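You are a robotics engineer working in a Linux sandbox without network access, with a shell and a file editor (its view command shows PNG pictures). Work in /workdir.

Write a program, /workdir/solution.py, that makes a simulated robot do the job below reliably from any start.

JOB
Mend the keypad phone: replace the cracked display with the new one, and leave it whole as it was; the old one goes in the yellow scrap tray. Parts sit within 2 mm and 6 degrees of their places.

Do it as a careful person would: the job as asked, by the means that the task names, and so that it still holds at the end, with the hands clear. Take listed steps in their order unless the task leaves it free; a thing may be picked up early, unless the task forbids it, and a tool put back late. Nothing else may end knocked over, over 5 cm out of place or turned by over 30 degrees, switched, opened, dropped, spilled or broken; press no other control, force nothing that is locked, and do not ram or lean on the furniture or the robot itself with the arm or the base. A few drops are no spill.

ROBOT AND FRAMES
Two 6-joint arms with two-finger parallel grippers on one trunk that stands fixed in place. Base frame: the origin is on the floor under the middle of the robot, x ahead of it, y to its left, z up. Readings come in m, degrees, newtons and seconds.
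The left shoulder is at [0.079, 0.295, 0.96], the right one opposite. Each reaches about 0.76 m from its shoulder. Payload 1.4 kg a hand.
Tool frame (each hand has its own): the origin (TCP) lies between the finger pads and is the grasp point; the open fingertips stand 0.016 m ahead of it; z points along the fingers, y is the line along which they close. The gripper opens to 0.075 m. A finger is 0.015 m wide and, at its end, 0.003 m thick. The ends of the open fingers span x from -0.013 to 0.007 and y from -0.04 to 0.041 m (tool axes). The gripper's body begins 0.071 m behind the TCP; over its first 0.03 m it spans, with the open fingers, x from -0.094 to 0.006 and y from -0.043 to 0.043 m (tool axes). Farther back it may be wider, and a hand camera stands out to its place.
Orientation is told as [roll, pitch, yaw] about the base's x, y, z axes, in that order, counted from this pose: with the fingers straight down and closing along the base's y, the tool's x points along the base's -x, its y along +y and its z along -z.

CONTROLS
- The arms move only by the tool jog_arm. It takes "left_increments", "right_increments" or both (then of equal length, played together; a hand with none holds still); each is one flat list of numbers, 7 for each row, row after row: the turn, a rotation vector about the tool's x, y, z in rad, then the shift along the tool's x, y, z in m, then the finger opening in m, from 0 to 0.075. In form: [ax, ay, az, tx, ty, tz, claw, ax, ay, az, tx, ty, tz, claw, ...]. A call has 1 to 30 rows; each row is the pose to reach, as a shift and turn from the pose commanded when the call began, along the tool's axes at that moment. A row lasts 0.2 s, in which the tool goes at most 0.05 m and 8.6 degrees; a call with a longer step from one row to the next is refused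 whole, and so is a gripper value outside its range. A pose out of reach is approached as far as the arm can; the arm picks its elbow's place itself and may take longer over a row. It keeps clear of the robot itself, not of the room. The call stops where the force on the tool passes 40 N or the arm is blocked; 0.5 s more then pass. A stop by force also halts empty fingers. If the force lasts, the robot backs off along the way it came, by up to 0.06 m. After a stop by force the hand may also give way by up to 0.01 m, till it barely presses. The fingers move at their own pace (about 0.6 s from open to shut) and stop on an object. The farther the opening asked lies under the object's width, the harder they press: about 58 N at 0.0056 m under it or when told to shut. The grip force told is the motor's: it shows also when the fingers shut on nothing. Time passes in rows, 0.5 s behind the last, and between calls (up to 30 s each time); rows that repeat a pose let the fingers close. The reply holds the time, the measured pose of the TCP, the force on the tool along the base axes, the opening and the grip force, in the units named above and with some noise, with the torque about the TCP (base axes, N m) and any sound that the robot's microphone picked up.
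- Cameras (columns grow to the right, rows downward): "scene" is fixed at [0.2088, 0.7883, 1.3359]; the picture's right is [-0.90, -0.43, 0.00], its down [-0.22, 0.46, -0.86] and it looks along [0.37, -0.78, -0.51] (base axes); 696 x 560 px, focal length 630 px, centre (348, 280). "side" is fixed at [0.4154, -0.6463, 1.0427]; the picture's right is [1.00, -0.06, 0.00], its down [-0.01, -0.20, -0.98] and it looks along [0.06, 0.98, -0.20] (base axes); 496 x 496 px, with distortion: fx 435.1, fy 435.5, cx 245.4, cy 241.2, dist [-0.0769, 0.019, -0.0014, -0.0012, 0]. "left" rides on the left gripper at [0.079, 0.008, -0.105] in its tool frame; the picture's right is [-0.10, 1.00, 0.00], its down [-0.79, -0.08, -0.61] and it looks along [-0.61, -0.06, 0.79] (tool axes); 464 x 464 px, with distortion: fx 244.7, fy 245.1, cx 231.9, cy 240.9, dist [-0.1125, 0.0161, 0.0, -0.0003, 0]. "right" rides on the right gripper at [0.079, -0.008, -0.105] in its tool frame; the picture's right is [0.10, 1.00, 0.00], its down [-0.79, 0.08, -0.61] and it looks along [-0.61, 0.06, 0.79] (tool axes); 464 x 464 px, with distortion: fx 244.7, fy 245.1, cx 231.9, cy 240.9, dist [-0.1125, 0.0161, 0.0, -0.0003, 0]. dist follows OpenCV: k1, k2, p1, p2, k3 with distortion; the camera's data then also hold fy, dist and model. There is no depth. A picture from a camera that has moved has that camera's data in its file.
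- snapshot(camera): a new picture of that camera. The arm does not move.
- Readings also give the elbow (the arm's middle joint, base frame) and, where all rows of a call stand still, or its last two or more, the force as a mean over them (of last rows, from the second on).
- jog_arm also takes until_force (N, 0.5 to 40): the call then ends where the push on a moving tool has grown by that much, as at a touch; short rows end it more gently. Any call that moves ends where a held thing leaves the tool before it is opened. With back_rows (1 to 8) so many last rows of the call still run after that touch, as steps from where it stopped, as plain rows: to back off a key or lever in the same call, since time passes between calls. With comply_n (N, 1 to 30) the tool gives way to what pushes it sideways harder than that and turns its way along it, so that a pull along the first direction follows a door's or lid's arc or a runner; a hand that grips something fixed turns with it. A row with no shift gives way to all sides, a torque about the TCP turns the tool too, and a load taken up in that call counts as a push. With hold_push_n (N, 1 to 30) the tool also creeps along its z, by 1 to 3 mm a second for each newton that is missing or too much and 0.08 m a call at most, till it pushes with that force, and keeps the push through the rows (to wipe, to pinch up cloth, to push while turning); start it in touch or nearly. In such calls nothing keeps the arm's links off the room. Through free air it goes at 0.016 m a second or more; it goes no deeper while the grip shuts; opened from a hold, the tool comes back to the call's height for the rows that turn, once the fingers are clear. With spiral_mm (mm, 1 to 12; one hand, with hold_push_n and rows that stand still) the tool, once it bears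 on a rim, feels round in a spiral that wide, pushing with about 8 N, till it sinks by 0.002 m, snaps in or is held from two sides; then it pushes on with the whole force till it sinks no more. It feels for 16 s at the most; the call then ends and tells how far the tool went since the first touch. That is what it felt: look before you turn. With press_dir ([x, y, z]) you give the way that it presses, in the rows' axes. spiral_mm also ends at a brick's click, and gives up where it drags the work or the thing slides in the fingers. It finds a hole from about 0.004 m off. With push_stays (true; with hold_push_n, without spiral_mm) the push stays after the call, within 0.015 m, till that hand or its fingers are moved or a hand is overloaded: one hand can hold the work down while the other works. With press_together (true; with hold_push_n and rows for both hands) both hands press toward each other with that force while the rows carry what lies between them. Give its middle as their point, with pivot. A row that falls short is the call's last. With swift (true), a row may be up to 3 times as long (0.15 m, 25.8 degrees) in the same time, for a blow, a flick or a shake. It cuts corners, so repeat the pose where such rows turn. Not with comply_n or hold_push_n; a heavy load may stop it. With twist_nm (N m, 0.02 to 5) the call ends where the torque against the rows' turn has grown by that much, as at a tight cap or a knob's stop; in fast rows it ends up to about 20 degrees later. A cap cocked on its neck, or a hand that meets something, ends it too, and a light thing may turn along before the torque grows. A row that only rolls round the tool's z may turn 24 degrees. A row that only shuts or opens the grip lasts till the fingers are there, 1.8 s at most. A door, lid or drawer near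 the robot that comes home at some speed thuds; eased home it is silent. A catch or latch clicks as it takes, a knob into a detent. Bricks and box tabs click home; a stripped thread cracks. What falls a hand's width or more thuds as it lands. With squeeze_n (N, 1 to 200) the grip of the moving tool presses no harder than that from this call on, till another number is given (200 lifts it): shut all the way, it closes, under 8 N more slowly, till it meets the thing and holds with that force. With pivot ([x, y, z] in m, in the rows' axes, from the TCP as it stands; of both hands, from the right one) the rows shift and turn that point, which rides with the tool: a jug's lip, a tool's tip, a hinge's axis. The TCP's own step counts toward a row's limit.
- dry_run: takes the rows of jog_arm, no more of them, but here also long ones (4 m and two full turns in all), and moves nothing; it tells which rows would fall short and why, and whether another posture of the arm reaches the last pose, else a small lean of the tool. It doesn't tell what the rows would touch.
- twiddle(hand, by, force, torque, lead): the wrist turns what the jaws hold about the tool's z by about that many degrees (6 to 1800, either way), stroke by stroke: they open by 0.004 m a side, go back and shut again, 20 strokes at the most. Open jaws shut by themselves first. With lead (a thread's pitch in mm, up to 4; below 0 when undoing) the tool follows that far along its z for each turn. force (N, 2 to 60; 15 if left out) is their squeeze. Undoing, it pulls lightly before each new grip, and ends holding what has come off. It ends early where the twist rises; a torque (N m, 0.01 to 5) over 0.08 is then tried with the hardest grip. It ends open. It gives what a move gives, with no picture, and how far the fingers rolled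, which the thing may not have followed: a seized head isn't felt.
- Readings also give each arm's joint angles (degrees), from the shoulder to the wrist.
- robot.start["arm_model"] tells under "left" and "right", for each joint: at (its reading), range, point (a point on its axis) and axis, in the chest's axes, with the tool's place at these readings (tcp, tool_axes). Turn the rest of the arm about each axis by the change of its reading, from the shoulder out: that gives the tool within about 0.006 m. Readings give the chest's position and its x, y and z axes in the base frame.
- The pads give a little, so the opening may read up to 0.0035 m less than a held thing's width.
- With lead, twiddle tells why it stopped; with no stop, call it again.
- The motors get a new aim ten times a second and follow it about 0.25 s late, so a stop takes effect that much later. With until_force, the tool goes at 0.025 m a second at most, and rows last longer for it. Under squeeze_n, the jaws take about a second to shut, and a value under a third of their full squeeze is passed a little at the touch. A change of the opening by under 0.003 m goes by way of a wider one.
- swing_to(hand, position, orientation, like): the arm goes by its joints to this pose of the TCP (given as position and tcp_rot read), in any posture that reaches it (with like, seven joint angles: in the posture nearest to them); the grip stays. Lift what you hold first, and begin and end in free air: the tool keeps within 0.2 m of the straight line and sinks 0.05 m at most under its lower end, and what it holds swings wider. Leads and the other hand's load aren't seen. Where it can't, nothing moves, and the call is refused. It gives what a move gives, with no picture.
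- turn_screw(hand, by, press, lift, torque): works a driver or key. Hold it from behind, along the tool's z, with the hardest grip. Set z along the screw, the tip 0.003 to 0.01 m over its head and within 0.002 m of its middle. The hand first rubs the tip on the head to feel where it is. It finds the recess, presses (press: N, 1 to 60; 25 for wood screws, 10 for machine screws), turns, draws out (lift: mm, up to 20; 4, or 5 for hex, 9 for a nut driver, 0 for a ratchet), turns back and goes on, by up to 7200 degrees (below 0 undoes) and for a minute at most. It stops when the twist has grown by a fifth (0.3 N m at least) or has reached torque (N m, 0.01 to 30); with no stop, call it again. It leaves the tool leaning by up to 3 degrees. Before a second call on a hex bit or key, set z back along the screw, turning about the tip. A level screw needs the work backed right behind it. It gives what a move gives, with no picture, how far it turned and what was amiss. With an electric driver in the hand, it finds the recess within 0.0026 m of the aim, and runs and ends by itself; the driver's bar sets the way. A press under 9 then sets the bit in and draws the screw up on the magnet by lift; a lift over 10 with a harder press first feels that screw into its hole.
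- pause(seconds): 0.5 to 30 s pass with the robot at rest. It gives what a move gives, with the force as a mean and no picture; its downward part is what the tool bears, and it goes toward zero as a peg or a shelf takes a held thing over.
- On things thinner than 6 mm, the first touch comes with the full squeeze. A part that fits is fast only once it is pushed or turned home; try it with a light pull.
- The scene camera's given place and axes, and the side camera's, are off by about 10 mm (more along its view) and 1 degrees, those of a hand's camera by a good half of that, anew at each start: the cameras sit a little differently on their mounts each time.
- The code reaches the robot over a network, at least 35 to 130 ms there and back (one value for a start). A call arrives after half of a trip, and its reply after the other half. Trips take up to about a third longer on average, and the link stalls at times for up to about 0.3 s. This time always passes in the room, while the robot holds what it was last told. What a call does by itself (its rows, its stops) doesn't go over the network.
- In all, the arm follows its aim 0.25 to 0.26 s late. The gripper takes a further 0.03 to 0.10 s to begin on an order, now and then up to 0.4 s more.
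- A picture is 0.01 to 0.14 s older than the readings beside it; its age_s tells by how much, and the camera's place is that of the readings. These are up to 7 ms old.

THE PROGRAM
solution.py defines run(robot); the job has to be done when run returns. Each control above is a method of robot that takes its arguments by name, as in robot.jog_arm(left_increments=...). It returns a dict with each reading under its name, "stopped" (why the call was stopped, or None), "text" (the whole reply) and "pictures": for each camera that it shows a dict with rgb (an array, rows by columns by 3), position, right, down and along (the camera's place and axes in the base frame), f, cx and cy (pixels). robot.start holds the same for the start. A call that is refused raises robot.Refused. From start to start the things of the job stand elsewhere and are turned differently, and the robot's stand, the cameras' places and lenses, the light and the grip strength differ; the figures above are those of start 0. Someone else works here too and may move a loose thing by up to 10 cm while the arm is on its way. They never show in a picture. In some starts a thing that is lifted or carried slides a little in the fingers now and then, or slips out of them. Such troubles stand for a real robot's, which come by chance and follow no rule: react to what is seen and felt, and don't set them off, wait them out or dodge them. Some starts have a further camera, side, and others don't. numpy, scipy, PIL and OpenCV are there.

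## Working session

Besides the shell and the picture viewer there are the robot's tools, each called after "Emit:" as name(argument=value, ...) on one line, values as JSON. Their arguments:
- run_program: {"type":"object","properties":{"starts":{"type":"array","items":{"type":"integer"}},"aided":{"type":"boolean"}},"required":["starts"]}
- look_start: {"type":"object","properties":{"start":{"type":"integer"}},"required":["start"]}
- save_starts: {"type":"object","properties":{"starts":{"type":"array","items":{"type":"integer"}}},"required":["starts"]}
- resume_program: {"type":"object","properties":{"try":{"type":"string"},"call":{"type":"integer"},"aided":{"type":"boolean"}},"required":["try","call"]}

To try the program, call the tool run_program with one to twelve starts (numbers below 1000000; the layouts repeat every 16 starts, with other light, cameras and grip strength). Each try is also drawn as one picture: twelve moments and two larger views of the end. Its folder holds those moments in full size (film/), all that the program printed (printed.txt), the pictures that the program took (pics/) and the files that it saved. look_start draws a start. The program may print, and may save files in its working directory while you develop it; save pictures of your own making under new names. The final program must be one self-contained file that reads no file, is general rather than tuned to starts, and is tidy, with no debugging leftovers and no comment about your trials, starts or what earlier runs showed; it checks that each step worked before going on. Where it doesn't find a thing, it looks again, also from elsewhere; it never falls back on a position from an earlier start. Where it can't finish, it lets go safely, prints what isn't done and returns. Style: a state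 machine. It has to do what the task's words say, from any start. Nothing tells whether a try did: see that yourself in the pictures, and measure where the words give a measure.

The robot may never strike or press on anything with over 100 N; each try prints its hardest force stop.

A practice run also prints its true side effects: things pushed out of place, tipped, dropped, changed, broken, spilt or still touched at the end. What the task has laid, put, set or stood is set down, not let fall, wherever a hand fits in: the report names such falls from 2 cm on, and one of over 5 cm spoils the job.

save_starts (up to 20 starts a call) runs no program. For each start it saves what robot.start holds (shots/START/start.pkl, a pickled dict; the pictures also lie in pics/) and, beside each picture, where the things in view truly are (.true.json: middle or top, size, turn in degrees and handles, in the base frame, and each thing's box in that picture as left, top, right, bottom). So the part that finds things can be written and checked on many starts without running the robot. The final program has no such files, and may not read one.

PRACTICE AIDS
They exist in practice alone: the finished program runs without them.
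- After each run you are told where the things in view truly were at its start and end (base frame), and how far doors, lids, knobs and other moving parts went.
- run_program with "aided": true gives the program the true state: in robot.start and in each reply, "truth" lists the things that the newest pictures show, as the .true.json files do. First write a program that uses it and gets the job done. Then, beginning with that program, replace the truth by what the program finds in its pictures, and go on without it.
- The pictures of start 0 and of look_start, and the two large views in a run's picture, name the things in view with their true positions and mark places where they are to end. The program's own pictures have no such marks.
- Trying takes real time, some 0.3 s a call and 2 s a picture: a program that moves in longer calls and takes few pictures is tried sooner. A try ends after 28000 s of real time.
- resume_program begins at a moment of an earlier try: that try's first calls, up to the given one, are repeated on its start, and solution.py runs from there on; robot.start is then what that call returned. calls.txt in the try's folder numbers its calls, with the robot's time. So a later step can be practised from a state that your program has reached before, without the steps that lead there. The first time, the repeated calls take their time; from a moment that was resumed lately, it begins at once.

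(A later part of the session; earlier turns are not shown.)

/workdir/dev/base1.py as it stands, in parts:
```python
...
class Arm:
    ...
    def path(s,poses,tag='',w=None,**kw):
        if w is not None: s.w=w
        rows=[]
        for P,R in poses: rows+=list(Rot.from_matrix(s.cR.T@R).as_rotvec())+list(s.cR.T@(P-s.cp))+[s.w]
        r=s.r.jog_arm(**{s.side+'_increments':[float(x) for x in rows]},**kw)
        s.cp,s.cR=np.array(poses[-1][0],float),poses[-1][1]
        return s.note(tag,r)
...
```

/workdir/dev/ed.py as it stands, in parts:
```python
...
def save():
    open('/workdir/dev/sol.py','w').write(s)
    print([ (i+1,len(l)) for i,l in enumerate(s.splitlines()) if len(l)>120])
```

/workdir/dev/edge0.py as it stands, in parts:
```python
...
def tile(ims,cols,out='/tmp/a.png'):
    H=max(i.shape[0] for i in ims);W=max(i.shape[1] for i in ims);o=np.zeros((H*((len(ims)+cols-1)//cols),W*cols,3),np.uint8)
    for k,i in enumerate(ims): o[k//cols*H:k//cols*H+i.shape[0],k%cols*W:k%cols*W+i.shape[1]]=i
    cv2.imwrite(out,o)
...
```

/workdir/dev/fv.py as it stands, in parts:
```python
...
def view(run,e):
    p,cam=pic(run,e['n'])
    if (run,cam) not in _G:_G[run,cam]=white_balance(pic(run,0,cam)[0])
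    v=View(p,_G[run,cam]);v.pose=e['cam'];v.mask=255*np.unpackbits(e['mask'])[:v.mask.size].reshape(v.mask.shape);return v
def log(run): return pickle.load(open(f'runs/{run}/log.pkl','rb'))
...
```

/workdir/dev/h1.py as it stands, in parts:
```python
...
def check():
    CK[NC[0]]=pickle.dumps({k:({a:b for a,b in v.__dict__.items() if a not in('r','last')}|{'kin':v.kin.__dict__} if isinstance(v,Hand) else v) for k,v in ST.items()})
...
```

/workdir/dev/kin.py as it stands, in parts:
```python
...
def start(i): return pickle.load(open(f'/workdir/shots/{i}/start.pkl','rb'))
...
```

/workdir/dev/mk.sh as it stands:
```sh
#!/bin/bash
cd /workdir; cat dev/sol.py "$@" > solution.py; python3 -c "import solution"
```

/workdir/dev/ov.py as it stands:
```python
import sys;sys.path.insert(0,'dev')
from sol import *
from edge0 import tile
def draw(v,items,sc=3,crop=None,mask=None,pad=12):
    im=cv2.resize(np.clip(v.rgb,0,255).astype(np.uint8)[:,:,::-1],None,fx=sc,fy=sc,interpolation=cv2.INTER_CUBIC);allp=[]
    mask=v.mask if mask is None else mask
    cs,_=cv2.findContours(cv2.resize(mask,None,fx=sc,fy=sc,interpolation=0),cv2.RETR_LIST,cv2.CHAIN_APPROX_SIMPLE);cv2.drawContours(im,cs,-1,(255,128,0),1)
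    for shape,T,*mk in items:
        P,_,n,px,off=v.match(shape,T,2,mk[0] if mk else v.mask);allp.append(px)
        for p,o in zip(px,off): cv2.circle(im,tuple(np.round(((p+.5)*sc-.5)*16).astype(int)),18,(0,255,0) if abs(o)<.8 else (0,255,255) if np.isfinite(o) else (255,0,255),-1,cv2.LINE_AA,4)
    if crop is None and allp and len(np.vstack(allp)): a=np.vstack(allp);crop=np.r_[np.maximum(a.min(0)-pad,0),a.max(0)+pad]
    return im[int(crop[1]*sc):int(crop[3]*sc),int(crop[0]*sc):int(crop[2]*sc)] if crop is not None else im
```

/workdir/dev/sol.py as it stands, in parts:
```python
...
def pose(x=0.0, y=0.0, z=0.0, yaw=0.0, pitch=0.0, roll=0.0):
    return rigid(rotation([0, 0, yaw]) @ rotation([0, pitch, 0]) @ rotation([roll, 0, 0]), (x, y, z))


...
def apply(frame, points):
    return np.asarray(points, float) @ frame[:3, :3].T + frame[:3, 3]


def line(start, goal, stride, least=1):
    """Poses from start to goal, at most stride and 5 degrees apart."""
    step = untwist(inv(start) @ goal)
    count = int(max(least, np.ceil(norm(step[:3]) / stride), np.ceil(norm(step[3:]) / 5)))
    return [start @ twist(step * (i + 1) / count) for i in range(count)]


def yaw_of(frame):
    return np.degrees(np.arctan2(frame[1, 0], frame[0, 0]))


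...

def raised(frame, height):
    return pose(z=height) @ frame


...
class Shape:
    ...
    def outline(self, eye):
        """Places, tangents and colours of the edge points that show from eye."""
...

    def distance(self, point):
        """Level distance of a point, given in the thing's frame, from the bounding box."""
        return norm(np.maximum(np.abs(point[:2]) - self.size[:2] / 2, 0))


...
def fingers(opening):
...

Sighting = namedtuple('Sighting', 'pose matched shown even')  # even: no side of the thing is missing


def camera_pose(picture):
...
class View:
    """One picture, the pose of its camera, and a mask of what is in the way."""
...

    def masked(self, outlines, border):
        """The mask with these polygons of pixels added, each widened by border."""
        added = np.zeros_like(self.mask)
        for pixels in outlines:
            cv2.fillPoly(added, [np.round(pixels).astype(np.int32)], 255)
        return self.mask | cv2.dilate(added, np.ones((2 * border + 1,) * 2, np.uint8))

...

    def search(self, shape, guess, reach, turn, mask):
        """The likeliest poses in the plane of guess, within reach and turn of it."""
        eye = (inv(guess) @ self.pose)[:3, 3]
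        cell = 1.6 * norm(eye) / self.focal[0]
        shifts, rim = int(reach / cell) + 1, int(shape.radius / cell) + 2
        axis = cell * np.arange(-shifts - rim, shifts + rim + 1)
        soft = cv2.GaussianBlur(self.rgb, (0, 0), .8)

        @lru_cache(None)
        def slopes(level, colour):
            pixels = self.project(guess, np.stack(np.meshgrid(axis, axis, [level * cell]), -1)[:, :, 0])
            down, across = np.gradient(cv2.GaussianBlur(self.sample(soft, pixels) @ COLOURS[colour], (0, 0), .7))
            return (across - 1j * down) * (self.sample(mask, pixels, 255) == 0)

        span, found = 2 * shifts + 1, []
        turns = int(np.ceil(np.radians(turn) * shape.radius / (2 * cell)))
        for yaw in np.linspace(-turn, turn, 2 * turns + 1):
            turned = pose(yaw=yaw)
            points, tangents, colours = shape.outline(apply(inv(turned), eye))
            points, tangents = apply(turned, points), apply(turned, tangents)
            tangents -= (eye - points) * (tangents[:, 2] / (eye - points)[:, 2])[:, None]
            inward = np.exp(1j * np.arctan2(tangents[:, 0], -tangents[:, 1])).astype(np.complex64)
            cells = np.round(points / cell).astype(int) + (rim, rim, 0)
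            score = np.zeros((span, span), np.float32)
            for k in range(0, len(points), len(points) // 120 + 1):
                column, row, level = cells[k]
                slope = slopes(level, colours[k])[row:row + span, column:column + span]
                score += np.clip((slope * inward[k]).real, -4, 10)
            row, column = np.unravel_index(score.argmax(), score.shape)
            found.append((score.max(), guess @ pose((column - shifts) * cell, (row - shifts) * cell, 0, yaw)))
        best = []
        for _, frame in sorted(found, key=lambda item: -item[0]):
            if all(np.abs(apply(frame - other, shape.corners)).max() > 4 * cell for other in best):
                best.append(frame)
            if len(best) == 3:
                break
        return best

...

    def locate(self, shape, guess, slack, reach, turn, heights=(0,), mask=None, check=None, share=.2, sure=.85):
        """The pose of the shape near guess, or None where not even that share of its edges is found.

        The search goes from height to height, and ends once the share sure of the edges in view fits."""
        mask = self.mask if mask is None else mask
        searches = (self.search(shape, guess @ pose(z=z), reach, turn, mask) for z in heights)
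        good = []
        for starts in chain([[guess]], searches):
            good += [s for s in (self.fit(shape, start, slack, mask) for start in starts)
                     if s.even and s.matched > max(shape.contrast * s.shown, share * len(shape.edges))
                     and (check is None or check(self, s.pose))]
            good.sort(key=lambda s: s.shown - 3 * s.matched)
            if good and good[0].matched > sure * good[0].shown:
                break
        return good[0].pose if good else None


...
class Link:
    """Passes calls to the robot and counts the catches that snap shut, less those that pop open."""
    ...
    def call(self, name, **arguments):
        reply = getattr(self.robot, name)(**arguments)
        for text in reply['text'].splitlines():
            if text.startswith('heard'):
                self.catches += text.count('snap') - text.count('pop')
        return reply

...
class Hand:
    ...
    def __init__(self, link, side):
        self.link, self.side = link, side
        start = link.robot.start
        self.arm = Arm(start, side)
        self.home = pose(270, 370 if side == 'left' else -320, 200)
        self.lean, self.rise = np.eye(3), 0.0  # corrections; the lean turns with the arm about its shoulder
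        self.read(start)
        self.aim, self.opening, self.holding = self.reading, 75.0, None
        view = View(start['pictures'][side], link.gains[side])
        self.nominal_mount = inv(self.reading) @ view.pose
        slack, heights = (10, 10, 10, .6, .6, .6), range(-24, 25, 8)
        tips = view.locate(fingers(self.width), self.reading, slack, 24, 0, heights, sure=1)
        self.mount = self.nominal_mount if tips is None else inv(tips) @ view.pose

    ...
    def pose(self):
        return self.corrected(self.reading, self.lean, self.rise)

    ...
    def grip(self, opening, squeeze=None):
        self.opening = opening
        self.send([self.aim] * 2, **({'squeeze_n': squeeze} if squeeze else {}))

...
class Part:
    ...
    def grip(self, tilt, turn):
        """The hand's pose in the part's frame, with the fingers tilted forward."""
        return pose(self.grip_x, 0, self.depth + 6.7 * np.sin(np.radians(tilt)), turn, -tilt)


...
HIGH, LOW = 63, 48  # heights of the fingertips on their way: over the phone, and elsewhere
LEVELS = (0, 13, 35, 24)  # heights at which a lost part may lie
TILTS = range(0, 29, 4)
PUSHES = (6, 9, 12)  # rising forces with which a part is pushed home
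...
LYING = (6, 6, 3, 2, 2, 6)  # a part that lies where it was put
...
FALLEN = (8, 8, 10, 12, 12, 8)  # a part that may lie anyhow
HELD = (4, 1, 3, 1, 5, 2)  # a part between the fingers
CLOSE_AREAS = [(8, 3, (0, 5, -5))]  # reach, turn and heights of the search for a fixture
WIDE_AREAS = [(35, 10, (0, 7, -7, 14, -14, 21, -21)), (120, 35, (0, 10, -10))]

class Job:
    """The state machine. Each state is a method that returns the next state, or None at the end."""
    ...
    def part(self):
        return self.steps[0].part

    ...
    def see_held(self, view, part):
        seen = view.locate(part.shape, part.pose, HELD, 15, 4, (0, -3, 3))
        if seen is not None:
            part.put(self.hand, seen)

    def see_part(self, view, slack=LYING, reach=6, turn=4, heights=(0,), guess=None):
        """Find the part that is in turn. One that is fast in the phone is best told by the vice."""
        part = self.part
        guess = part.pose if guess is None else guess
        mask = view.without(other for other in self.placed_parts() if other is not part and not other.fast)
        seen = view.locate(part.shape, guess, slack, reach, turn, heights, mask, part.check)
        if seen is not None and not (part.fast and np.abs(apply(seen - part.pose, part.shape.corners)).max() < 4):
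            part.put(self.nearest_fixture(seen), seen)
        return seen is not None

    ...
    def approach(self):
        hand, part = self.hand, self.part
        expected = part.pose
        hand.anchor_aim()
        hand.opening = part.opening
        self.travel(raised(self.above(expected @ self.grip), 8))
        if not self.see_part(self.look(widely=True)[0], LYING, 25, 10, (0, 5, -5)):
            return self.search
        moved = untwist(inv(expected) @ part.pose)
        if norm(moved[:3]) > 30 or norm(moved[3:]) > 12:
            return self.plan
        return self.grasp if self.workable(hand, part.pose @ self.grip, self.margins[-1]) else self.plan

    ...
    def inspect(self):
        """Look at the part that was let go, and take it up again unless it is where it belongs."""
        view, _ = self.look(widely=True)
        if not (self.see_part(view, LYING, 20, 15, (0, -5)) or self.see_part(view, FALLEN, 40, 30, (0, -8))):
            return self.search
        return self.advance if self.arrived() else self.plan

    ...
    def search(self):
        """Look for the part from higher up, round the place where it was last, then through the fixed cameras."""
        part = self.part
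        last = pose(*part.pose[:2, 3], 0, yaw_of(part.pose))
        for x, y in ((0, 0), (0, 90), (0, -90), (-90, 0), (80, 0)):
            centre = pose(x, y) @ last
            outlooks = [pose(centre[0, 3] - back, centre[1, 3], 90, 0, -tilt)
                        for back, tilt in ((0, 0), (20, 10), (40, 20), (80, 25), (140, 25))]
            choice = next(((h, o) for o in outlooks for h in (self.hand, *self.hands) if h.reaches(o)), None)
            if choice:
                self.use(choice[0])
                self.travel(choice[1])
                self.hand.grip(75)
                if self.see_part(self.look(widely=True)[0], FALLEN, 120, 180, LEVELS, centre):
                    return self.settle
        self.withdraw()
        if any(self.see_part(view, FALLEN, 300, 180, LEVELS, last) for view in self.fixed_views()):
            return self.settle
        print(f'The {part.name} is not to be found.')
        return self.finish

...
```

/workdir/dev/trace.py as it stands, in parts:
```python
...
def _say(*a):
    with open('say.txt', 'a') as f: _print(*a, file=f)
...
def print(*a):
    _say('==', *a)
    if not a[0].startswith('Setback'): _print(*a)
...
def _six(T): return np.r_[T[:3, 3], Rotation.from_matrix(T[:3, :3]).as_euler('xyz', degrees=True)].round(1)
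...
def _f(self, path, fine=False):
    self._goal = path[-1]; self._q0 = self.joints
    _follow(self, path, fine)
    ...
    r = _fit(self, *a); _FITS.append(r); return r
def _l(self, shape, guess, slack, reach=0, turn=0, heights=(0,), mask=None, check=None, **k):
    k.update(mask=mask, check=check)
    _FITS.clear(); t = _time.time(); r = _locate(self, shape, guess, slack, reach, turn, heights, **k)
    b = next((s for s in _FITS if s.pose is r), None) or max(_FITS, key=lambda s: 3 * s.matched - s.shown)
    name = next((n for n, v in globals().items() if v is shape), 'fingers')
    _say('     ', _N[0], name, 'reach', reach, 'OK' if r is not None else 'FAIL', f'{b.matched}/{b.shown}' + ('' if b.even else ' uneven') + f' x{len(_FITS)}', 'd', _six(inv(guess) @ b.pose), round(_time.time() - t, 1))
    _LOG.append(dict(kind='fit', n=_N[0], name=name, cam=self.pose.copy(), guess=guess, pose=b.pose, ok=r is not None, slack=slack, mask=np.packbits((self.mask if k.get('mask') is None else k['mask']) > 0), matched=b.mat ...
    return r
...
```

```bash
cd /workdir && cat > dev/hs.py <<'E'
import sys,re,numpy as np
np.set_printoptions(precision=1,suppress=True,linewidth=200)
num=lambda s:np.array([float(v) for v in s.split()])
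for r in sys.argv[1:]:
    last=None;seq=None;out=[]
    for l in open(r+'/say.txt'):
        m=re.search(r'hand in part \[([^]]*)\]',l)
        if m: last=num(m.group(1))
        if l.startswith('== lift'): seq=[last]; out.append((l[8:11],seq))
        m=re.search(r'held \[([^]]*)\]',l)
        if m and seq is not None: seq.append(num(m.group(1)))
    for n,s in out:
        if len(s)>1:
            d=np.diff(s,axis=0)
            if (np.abs(d)>(1.2,1,1,1.5,2.5,1.5)).any(): print(r[5:],n,len(s),s[0],'jumps',[(k,x) for k,x in enumerate(d) if (np.abs(x)>(1.2,1,1,1.5,2.5,1.5)).any()])
E
python3 dev/hs.py runs/02[3-9]_start{0,1,2,3,4,5,6,7,8,9,10,11,12,13,14,15}/ 2>/dev/null; for r in runs/02[3-9]*; do [ -f $r/say.txt ] && python3 dev/hs.py $r; done | sed 's/array//g' | cut -c1-220; grep -A22 -m1 "== search new" runs/029_start8/say.txt | sed -e 's/grip \[.*//' -e 's/  */ /g' -e 's/\[ /[/g' -e 's/ \]/]/g' | cut -c1-150
```

```text
023_start0/ dis 3 [ 18.2   0.1   3.4   0.1 -16.2   0. ] jumps [(0, array([ 1.4, -0.1, -0.6, -0.3, -1.7,  0.2])), (1, array([-0.8,  0. ,  0.1, -0.2,  5.3, -0.2]))]
026_start0/ new 3 [ -0.5   0.1   3.8   0.2 -15.8  -0.2] jumps [(0, array([ 1.3, -0.1, -1.2,  0.3,  0. ,  0.1]))]
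026_start0/ dis 4 [ 18.6  -0.    4.9   0.1 -20.5  -1. ] jumps [(0, array([-0.3,  0. ,  0.4, -0.4,  3.9,  0.4]))]
023_start2/ cra 5 [-0.6  0.1  1.7  0.3 -0.9 -0.1] jumps [(0, array([-0.2,  0. , -0.7, -0.2,  3.4, -0.2]))]
026_start2/ cra 4 [ 0.   0.1  2.4  0.3 -0.8 -0.1] jumps [(0, array([ 0.3, -0.1, -1.4, -0.1,  2.4, -0.1]))]
026_start4/ new 37 [ -5.5  -0.6   4.    0.2 -10.1  -1. ] jumps [(0, array([ 4.5,  0.9, -4.7, -0.1,  0.2,  0.5])), (31, array([ 0.6, -0.2,  2.7,  0. ,  1.4,  0. ]))]
027_start4/ cra 4 [  0.4   0.1   3.5   0.1 -12.5   0. ] jumps [(0, array([ 0.9,  0. , -1.2, -0.1,  0.4,  0.2]))]
027_start6/ cov 3 [ 1.8  0.2  3.8  0.1 -1.2 -0.2] jumps [(0, array([ 0.6,  0. , -1.1,  0.2, -0.4,  0. ]))]
027_start7/ cov 4 [ 0.7  0.   3.8 -0.7 -0.9  0.2] jumps [(0, array([ 0.8,  0. ,  4.3,  0.1, -1.6, -0.4]))]
027_start7/ cov 6 [-1.4  0.1  4.2  0.1  0.1  0. ] jumps [(3, array([ 0. ,  0. ,  2.2, -0.3, -0.8, -0.2]))]
023_start9/ cov 3 [-2.3  0.1  4.   0.4 -1.   0.1] jumps [(0, array([ 0.7, -0.1, -1.5,  0.1, -0.5,  0. ]))]
023_start9/ dis 3 [17.2 -0.4  4.2 -0.  -3.8  0. ] jumps [(0, array([-0.2,  0.1, -1.3, -0.3,  0.3, -0.2]))]
023_start9/ cra 3 [ -1.3  -0.    5.6  -0.1 -19.6   0.4] jumps [(0, array([ 1.9, -0.2, -1.5, -0.2, -0.7,  0. ])), (1, array([-1.4,  0.1,  1.1, -0.2,  0.4,  0. ]))]
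023_start9/ cov 6 [-1.8 -0.1  2.6 -0.1  0.7  0.3] jumps [(2, array([ 0.2,  0. , -0.7, -0.3, -3.4,  0. ]))]
026_start9/ cov 3 [-1.   0.1  3.9  0.4 -1.5 -0.2] jumps [(0, array([ 0.7, -0.2, -1.5,  0. , -0.5,  0. ]))]
026_start9/ cra 3 [-1.4 -0.   1.5  0.5 -0.5  0.1] jumps [(0, array([ 1.4, -0.3, -2.3,  0.2, -0.1, -1.1])), (1, array([-0.5,  0.3,  1.1, -0.1, -0.5,  0.8]))]
026_start9/ new 4 [-2.   0.3  3.1  0.  -7.9  0.7] jumps [(0, array([ 0.8, -0.3, -1.1, -0.1,  1.1, -0.8]))]
023_start0 dis 3 [ 18.2   0.1   3.4   0.1 -16.2   0. ] jumps [(0, ([ 1.4, -0.1, -0.6, -0.3, -1.7,  0.2])), (1, ([-0.8,  0. ,  0.1, -0.2,  5.3, -0.2]))]
023_start2 cra 5 [-0.6  0.1  1.7  0.3 -0.9 -0.1] jumps [(0, ([-0.2,  0. , -0.7, -0.2,  3.4, -0.2]))]
023_start9 cov 3 [-2.3  0.1  4.   0.4 -1.   0.1] jumps [(0, ([ 0.7, -0.1, -1.5,  0.1, -0.5,  0. ]))]
023_start9 dis 3 [17.2 -0.4  4.2 -0.  -3.8  0. ] jumps [(0, ([-0.2,  0.1, -1.3, -0.3,  0.3, -0.2]))]
023_start9 cra 3 [ -1.3  -0.    5.6  -0.1 -19.6   0.4] jumps [(0, ([ 1.9, -0.2, -1.5, -0.2, -0.7,  0. ])), (1, ([-1.4,  0.1,  1.1, -0.2,  0.4,  0. ]))]
023_start9 cov 6 [-1.8 -0.1  2.6 -0.1  0.7  0.3] jumps [(2, ([ 0.2,  0. , -0.7, -0.3, -3.4,  0. ]))]
026_start0 new 3 [ -0.5   0.1   3.8   0.2 -15.8  -0.2] jumps [(0, ([ 1.3, -0.1, -1.2,  0.3,  0. ,  0.1]))]
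026_start0 dis 4 [ 18.6  -0.    4.9   0.1 -20.5  -1. ] jumps [(0, ([-0.3,  0. ,  0.4, -0.4,  3.9,  0.4]))]
026_start2 cra 4 [ 0.   0.1  2.4  0.3 -0.8 -0.1] jumps [(0, ([ 0.3, -0.1, -1.4, -0.1,  2.4, -0.1]))]
026_start4 new 37 [ -5.5  -0.6   4.    0.2 -10.1  -1. ] jumps [(0, ([ 4.5,  0.9, -4.7, -0.1,  0.2,  0.5])), (31, ([ 0.6, -0.2,  2.7,  0. ,  1.4,  0. ]))]
026_start9 cov 3 [-1.   0.1  3.9  0.4 -1.5 -0.2] jumps [(0, ([ 0.7, -0.2, -1.5,  0. , -0.5,  0. ]))]
026_start9 cra 3 [-1.4 -0.   1.5  0.5 -0.5  0.1] jumps [(0, ([ 1.4, -0.3, -2.3,  0.2, -0.1, -1.1])), (1, ([-0.5,  0.3,  1.1, -0.1, -0.5,  0.8]))]
026_start9 new 4 [-2.   0.3  3.1  0.  -7.9  0.7] jumps [(0, ([ 0.8, -0.3, -1.1, -0.1,  1.1, -0.8]))]
027_start4 cra 4 [  0.4   0.1   3.5   0.1 -12.5   0. ] jumps [(0, ([ 0.9,  0. , -1.2, -0.1,  0.4,  0.2]))]
027_start6 cov 3 [ 1.8  0.2  3.8  0.1 -1.2 -0.2] jumps [(0, ([ 0.6,  0. , -1.1,  0.2, -0.4,  0. ]))]
027_start7 cov 4 [ 0.7  0.   3.8 -0.7 -0.9  0.2] jumps [(0, ([ 0.8,  0. ,  4.3,  0.1, -1.6, -0.4]))]
027_start7 cov 6 [-1.4  0.1  4.2  0.1  0.1  0. ] jumps [(3, ([ 0. ,  0. ,  2.2, -0.3, -0.8, -0.2]))]
== search new display
101 l search.travel t 155.3 [370.6 133.1 87.8 0.1 0.2 -0.3] err [-1. 0.6 -2.2] lag [-1.8 2.3 -7.1] F [-2.1, 1.4, -1.5] w 21.5 el 100
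102 l search.grip t 156.7 [370.6 132.2 89.7 0.2 0.2 -0.4] lag [-1.8 1.4 -5.2] F [-0.6, 0.8, -1.8] w 75.0 el 99
 103 VICE reach 35 OK 145/151 x1 d [-1.9 -3.8 -4.6 -0.7 -0.2 -0.1] 0.0
 103 DISPLAY reach 120 OK 118/118 x4 d [-18.1 -8.5 -0.9 1.2 -0.4 7.7] 0.7
 hand in part [19. 8.1 94.4 -0.5 0.3 -20.1] 
== settle new display
== plan new display
== approach new display
104 swing [369.8 132.8 853.] [-1.8 -3.9 -0.3] -> [369.9 133. 852.6] [-1.8, -3.8, -0.2] 158.8
105 l approach.travel t 160.6 [354.9 121.5 69.4 1.5 -0.5 19.8] err [-0.3 1.3 -1.6] lag [-1.5 1.9 -3.5] F [-0.8, 0.5, 0.2] w 42.9 el 107
 106 VICE reach 35 OK 113/122 x1 d [-0.8 -0.6 0. 0.7 0.7 0.] 0.0
 106 DISPLAY reach 25 OK 118/118 x1 d [0.6 -0.3 0. -0.4 -0.3 0.1] 0.0
 hand in part [0.1 3.9 70. -0.2 -0.2 -0.1] 
== grasp new display
107 l grasp.creep t 164.7 [357.4 118.7 13. 0.6 -1. 19.8] err [1. -0.3 -0.2] lag [3.7 -1.3 4.3] F [0.8, 1.1, 1.4] w 42.1 el 110
 108 VICE reach 8 OK 58/63 x1 d [-0.7 -1.3 -0.8 -0.2 -0. -0.2] 0.0
 108 DISPLAY reach 6 OK 110/118 x1 d [0.1 -0. -0.1 -0.3 -0.4 0.2] 0.0
 hand in part [2. 0.4 14.4 0.4 0.1 -0.] 
109 l grasp.creep t 167.1 [356.8 118.1 8.8 0.7 -1.2 19.8] err [1.3 -0.1 6.1] lag [4. -1. 10.7] F [0.5, -0.4, 5.7] w 42.1 el 111
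 110 VICE reach 8 OK 56/58 x1 d [-0. 0.2 -0.3 0.1 -0. 0.2] 0.0
 110 DISPLAY reach 6 OK 110/118 x1 d [-0. 0. 0.1 -0.3 -0.1 -0.1] 0.0
 hand in part [0.9 -0.1 10. 0.4 0.1 -0.1] 
```

```bash
cd /workdir && cp dev/sol.py dev/sol_v3.py && cat dev/fv.py && cat dev/t4.py && cat dev/ed.py && ls runs/029_start10/pics | tail -8
```

```text
"""overlay logged fits: fv.py RUN call[:NAME] ..."""
import sys,pickle,json,glob;sys.path.insert(0,'dev')
from ov import *
import sol
from PIL import Image
np.set_printoptions(precision=1,suppress=True,linewidth=200)
def pic(run,n,cam=None):
    if n==0: f=f'runs/{run}/pics/000_{cam}.png'
    else:
        calls=[int(l.split()[0]) for l in open(f'runs/{run}/calls.txt') if 'snapshot' in l]
        f=sorted((g for g in glob.glob(f'runs/{run}/pics/*.png') if '/000_' not in g),key=lambda g:int(g.split('/')[-1].split('_')[0]))[calls.index(n)]
    p=json.load(open(f[:-4]+'.json'));p['rgb']=np.array(Image.open(f).convert('RGB'));return p,f[:-4].split('_')[-1]
_G={}
def view(run,e):
    p,cam=pic(run,e['n'])
    if (run,cam) not in _G:_G[run,cam]=white_balance(pic(run,0,cam)[0])
    v=View(p,_G[run,cam]);v.pose=e['cam'];v.mask=255*np.unpackbits(e['mask'])[:v.mask.size].reshape(v.mask.shape);return v
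def log(run): return pickle.load(open(f'runs/{run}/log.pkl','rb'))
if __name__=='__main__':
    run=sys.argv[1];L=log(run);ims=[]
    for a in sys.argv[2:]:
        n,*nm=a.split(':');es=[e for e in L if e['kind']=='fit' and e['n']==int(n) and (e['name']==nm[0] if nm else e['name'] in('COVER','FRAME','DISPLAY'))]
        e=es[-1];v=view(run,e);sh=getattr(sol,e['name']);big=sh.radius>40
        im=draw(v,[(sh,e['pose'])],2 if sh.radius>70 else 3 if big else 5,pad=18).copy();cv2.putText(im,f"{n} {e['matched']}/{e['shown']}",(4,18),0,.6,(0,0,255),2);ims.append(im)
    tile(ims,3)
from t1 import *
ims=[]
for i in (4,5,9,0):
    st=start(i);v=View(st['pictures']['scene'],white_balance(st['pictures']['scene']));im=np.ascontiguousarray(st['pictures']['scene']['rgb'][...,::-1])
    for x in (200,250,300):
        for y in range(-400,501,20):
            p=v.project(np.eye(4),np.array([[x,y,0.]]))[0];cv2.circle(im,tuple(p.round().astype(int).tolist()),2,{200:(0,0,255),250:(0,200,0),300:(255,0,0)}[x],-1)
    ims.append(im)
cv2.imwrite('/tmp/a.png',np.vstack([np.hstack(ims[:2]),np.hstack(ims[2:])]))
s=open('/workdir/dev/sol.py').read()
def rep(a,b,n=1):
    global s
    assert s.count(a)==n,(a,s.count(a))
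    s=s.replace(a,b)
def between(a,b,new):
    global s
    assert s.count(a)==1,(a,s.count(a))
    i=s.index(a);j=s.index(b,i+1);s=s[:i]+new+s[j:]
def save():
    open('/workdir/dev/sol.py','w').write(s)
    print([ (i+1,len(l)) for i,l in enumerate(s.splitlines()) if len(l)>120])
092_left.json
092_left.png
096_left.json
096_left.png
100_scene.json
100_scene.png
101_side.json
101_side.png
```

```bash
cd /workdir && python3 - <<'E'
import sys; sys.path.insert(0,'dev'); from ed import *
rep('''def raised(frame, height):''','''def heights(*levels):
    return [pose(z=level) for level in levels]


def raised(frame, height):''')
rep('''    def distance(self, point):
        """Level distance of a point, given''','''    def rests(self):
        """The ways a fallen thing may lie: flat at some height, or with one side propped up."""
        propped = [pose(z=4 + rise / 2, **{turn: sign * np.degrees(np.arcsin(rise / side))})
                   for rise in (12, 23, 32) for turn, side in zip(('pitch', 'roll'), self.size) for sign in (1, -1)]
        return heights(0, 13, 35, 24) + propped

    def distance(self, point):
        """Level distance of a point, given''')
rep('''    def search(self, shape, guess, reach, turn, mask):
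        """The likeliest poses in the plane of guess, within reach and turn of it."""''','''    def search(self, shape, guess, rest, reach, turn, mask):
        """The likeliest poses within reach and turn of guess, for a thing that has the pose rest on its plane."""''')
rep('''            turned = pose(yaw=yaw)
            points, tangents, colours = shape.outline(apply(inv(turned), eye))
            points, tangents = apply(turned, points), apply(turned, tangents)
''','''            turned = pose(yaw=yaw) @ rest
            points, tangents, colours = shape.outline(apply(inv(turned), eye))
            points, tangents = apply(turned, points), tangents @ turned[:3, :3].T
''')
rep('''guess @ pose((column - shifts) * cell, (row - shifts) * cell, 0, yaw)))''','''guess @ pose((column - shifts) * cell, (row - shifts) * cell) @ turned))''')
rep('''    def locate(self, shape, guess, slack, reach, turn, heights=(0,), mask=None, check=None, share=.2, sure=.85):''','''    def locate(self, shape, guess, slack, reach, turn, rests=FLAT, mask=None, check=None, share=.2, sure=.85):''')
rep('''The search goes from height to height, and ends''','''The search goes from rest to rest, and ends''')
rep('''(self.search(shape, guess @ pose(z=z), reach, turn, mask) for z in heights)''','''(self.search(shape, guess, rest, reach, turn, mask) for rest in rests)''')
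rep('''# even: no side of the thing is missing
''','''# even: no side of the thing is missing
FLAT = heights(0)
''')
rep('''        slack, heights = (10, 10, 10, .6, .6, .6), range(-24, 25, 8)
        tips = view.locate(fingers(self.width), self.reading, slack, 24, 0, heights, sure=1)''','''        slack = (10, 10, 10, .6, .6, .6)
        tips = view.locate(fingers(self.width), self.reading, slack, 24, 0, heights(*range(-24, 25, 8)), sure=1)''')
rep('''LEVELS = (0, 13, 35, 24)  # heights at which a lost part may lie
''','')
rep('''CLOSE_AREAS = [(8, 3, (0, 5, -5))]''','''CLOSE_AREAS = [(8, 3, heights(0, 5, -5))]''')
rep('''WIDE_AREAS = [(35, 10, (0, 7, -7, 14, -14, 21, -21)), (120, 35, (0, 10, -10))]''','''WIDE_AREAS = [(35, 10, heights(0, 7, -7, 14, -14, 21, -21)), (120, 35, heights(0, 10, -10))]''')
rep('HELD, 15, 4, (0, -3, 3))','HELD, 15, 4, heights(0, -3, 3))')
rep('reach=6, turn=4, heights=(0,), guess=None','reach=6, turn=4, rests=FLAT, guess=None')
rep('slack, reach, turn, heights, mask, part.check','slack, reach, turn, rests, mask, part.check')
rep('LYING, 25, 10, (0, 5, -5))','LYING, 25, 10, heights(0, 5, -5))')
rep('''        if not (self.see_part(view, LYING, 20, 15, (0, -5)) or self.see_part(view, FALLEN, 40, 30, (0, -8))):
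''','''        if not (self.see_part(view, LYING, 20, 15, heights(0, -5))
                or self.see_part(view, FALLEN, 40, 30, heights(0, -8))):
''')
rep('FALLEN, 120, 180, LEVELS, centre','FALLEN, 120, 180, part.shape.rests(), centre')
rep('FALLEN, 300, 180, LEVELS, last','FALLEN, 300, 180, part.shape.rests(), last')
save()
E
sed -i 's/heights=(0,), mask=None, check=None/heights=FLAT, mask=None, check=None/' dev/trace.py
cat > dev/s1.py <<'E'
"""redo logged searches: s1.py RUN call[:SHAPE] ..."""
from fv import *
import time
run=sys.argv[1];L=log(run);ims=[]
F=[];_f=View.fit
def f(self,*a):
    r=_f(self,*a);F.append(r);return r
View.fit=f
for a in sys.argv[2:]:
    n,*nm=a.split(':');e=[e for e in L if e['kind']=='fit' and e['n']==int(n) and e['name'] in('COVER','FRAME','DISPLAY')][-1]
    v=view(run,e);sh=getattr(sol,nm[0] if nm else e['name']);F.clear();t=time.time()
    g=e['guess'];g=pose(*g[:2,3],0,yaw_of(g))
    r=v.locate(sh,g,FALLEN,120,180,sh.rests())
    F.sort(key=lambda s:s.shown-3*s.matched);b=next((s for s in F if s.pose is r),F[0])
    print(a,r is not None,[(s.matched,s.shown,s.even) for s in F[:4]],len(F),b.pose[:3,3],Rotation.from_matrix(b.pose[:3,:3]).as_euler('xyz',degrees=True),round(time.time()-t))
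    im=draw(v,[(sh,b.pose)],3 if sh.radius>40 else 5,pad=18).copy();cv2.putText(im,f"{n} {b.matched}/{b.shown}",(4,18),0,.6,(0,0,255),2);ims.append(im)
tile(ims,3)
E
python3 dev/s1.py 029_start10 66 69 72 75 78 69:DISPLAY
```

```text
[]
66 True [(135, 136, True), (134, 136, True), (97, 146, True), (99, 158, False)] 37 [490.  181.1  24.5] [-49.5   1.1   0.3] 11
69 False [(71, 150, True), (69, 149, True), (51, 182, False), (41, 153, False)] 49 [522.6 221.3  21.1] [50.2 -2.1  4.5] 15
72 True [(147, 182, True), (145, 182, True), (138, 182, False), (120, 182, False)] 49 [487.8 173.3  27.9] [-45.3   1.3   1.7] 16
75 False [(65, 172, False), (49, 125, False), (65, 182, False), (49, 147, False)] 49 [437.  130.7  15.8] [  4.2 -20.7 177.4] 16
78 True [(175, 182, True), (90, 182, True), (87, 182, True), (87, 182, True)] 25 [490.6 180.1  24.5] [-49.8   0.7   0.6] 8
69:DISPLAY False [(62, 118, True), (59, 118, True), (59, 118, True), (57, 118, True)] 49 [412.5 277.5  17.1] [ -6.5 -65.8  75.1] 11
```

View /tmp/a.png

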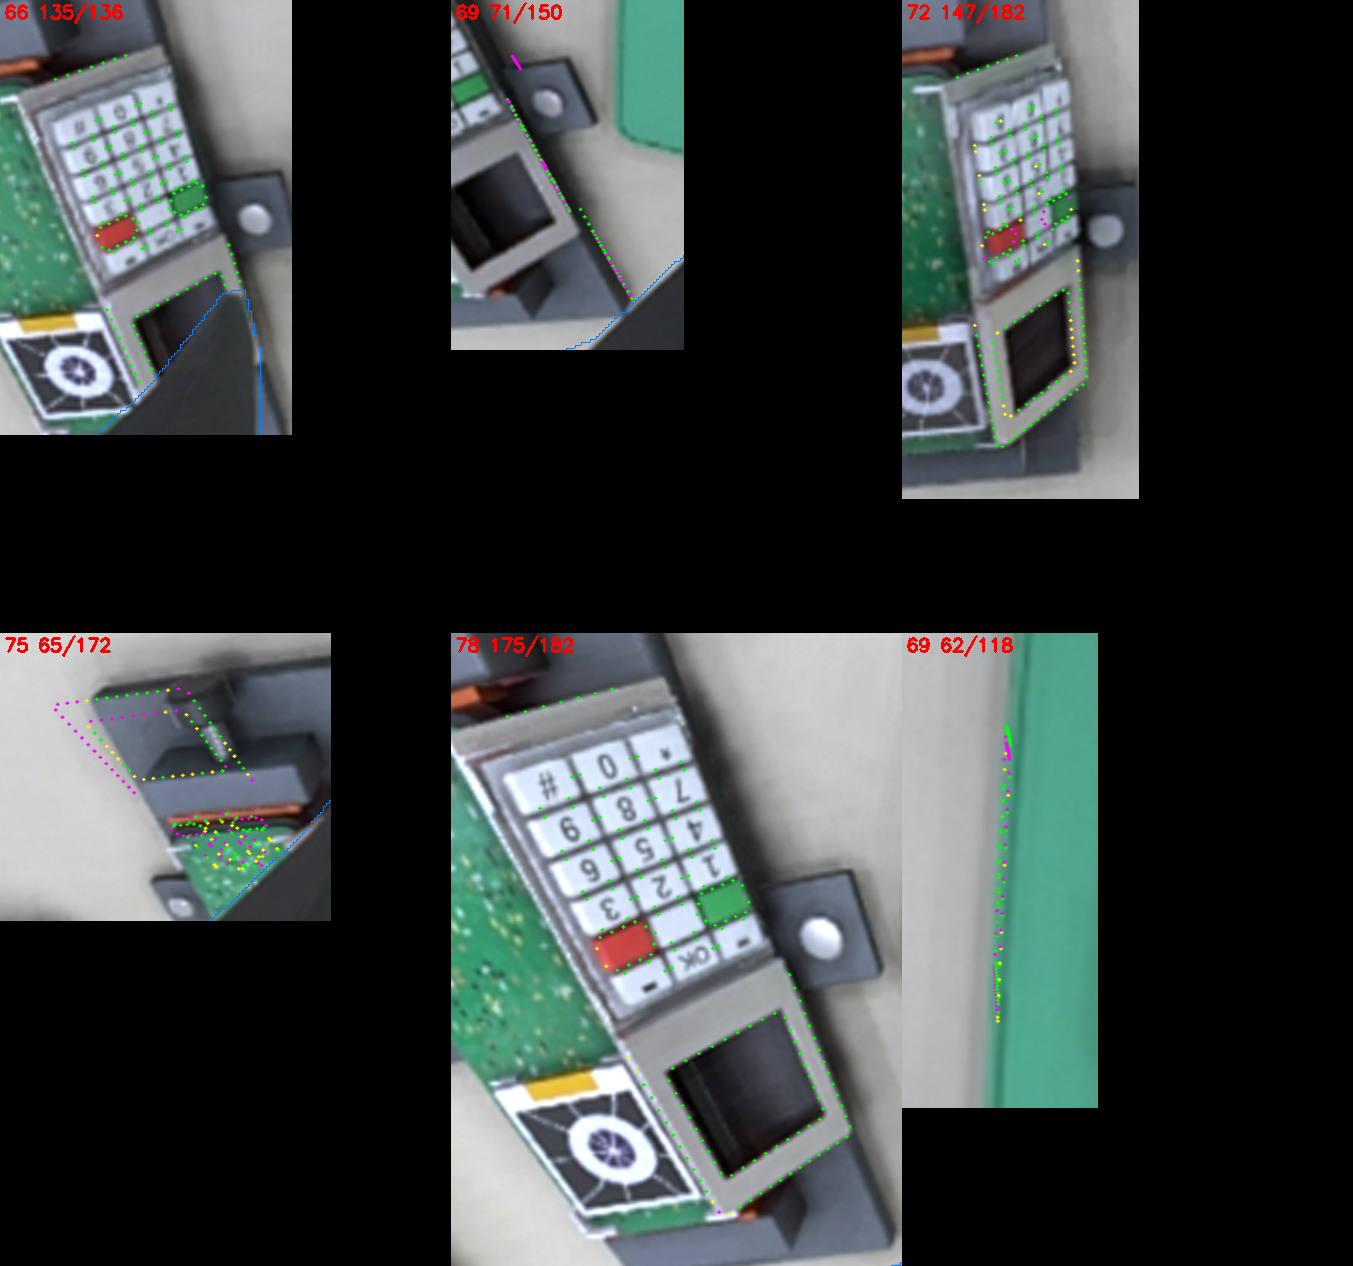

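```bash
cd /workdir && python3 - <<'E'
import sys; sys.path.insert(0,'dev'); from ed import *
rep('''                     and (check is None or check(self, s.pose))]''','''                     and self.faces(s.pose) and (check is None or check(self, s.pose))]''')
rep('''    def masked(self, outlines, border):''','''    def faces(self, frame):
        """Whether the top of a thing shows; seen edge-on, any shape would fit any line."""
        eye = (inv(frame) @ self.pose)[:3, 3]
        return eye[2] > .25 * norm(eye)

    def masked(self, outlines, border):''')
save()
E
cat > dev/drop.py <<'E'


# ======== dev: emulated slips
_rng = np.random.default_rng()
_ARM, _DONE = [False], set()
DROP_P = 1.0
_c2 = Link.call
def _c3(self, name, **k):
    key = next((a for a in k if a.endswith('_increments')), None)
    if name == 'jog_arm' and _ARM[0] and len(k[key]) >= 7 * 6:
        _ARM[0] = False
        rows = np.reshape(k[key], (-1, 7)).copy(); n = len(rows); i = int(_rng.integers(0, n))
        rows = np.r_[rows, rows[[-1] * 6]][:i + 6]
        rows[i:i + 2, 6] += .02
        k[key] = rows.ravel().tolist()
        r = dict(_c2(self, name, **k)); r['stopped'] = 'emulated slip, left the tool'
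        _say('== DROP row', i, 'of', n)
        return r
    return _c2(self, name, **k)
Link.call = _c3
_carry = Job.carry
def _k(self):
    if len(self.steps) not in _DONE:
        _DONE.add(len(self.steps)); _ARM[0] = _rng.random() < DROP_P
    try: return _carry(self)
    finally: _ARM[0] = False
Job.carry = _k
_settle = Job.settle
def _st(self):
    p = self.part; _say('== FOUND', p.name, 'at', p.base.name, _six(p.offset)); return _settle(self)
Job.settle = _st
E
cat > dev/dropstat.py <<'E'
_s2, _se2 = Job.settle, Job.search
def _skip(self):
    self.hand.grip(75); self.steps.pop(0); self.tries = 0; self.stopover = None
    if len(self.steps) <= 2: self.steps.clear()
    return self.plan if self.steps else self.finish
def _st2(self): _s2(self); return _skip(self)
def _se3(self):
    r = _se2(self)
    return _skip(self) if r == self.finish else r
Job.settle, Job.search = _st2, _se3
E
python3 - <<'E'
import sys; sys.path.insert(0,'/workdir/dev')
import os; os.chdir('/workdir')
from kin import *
import sol
for i in range(16):
    st=start(i); 
    for side in ('left',):
        pass
E
dev/mk.sh dev/trace.py dev/drop.py dev/dropstat.py
```

```text
[]
```

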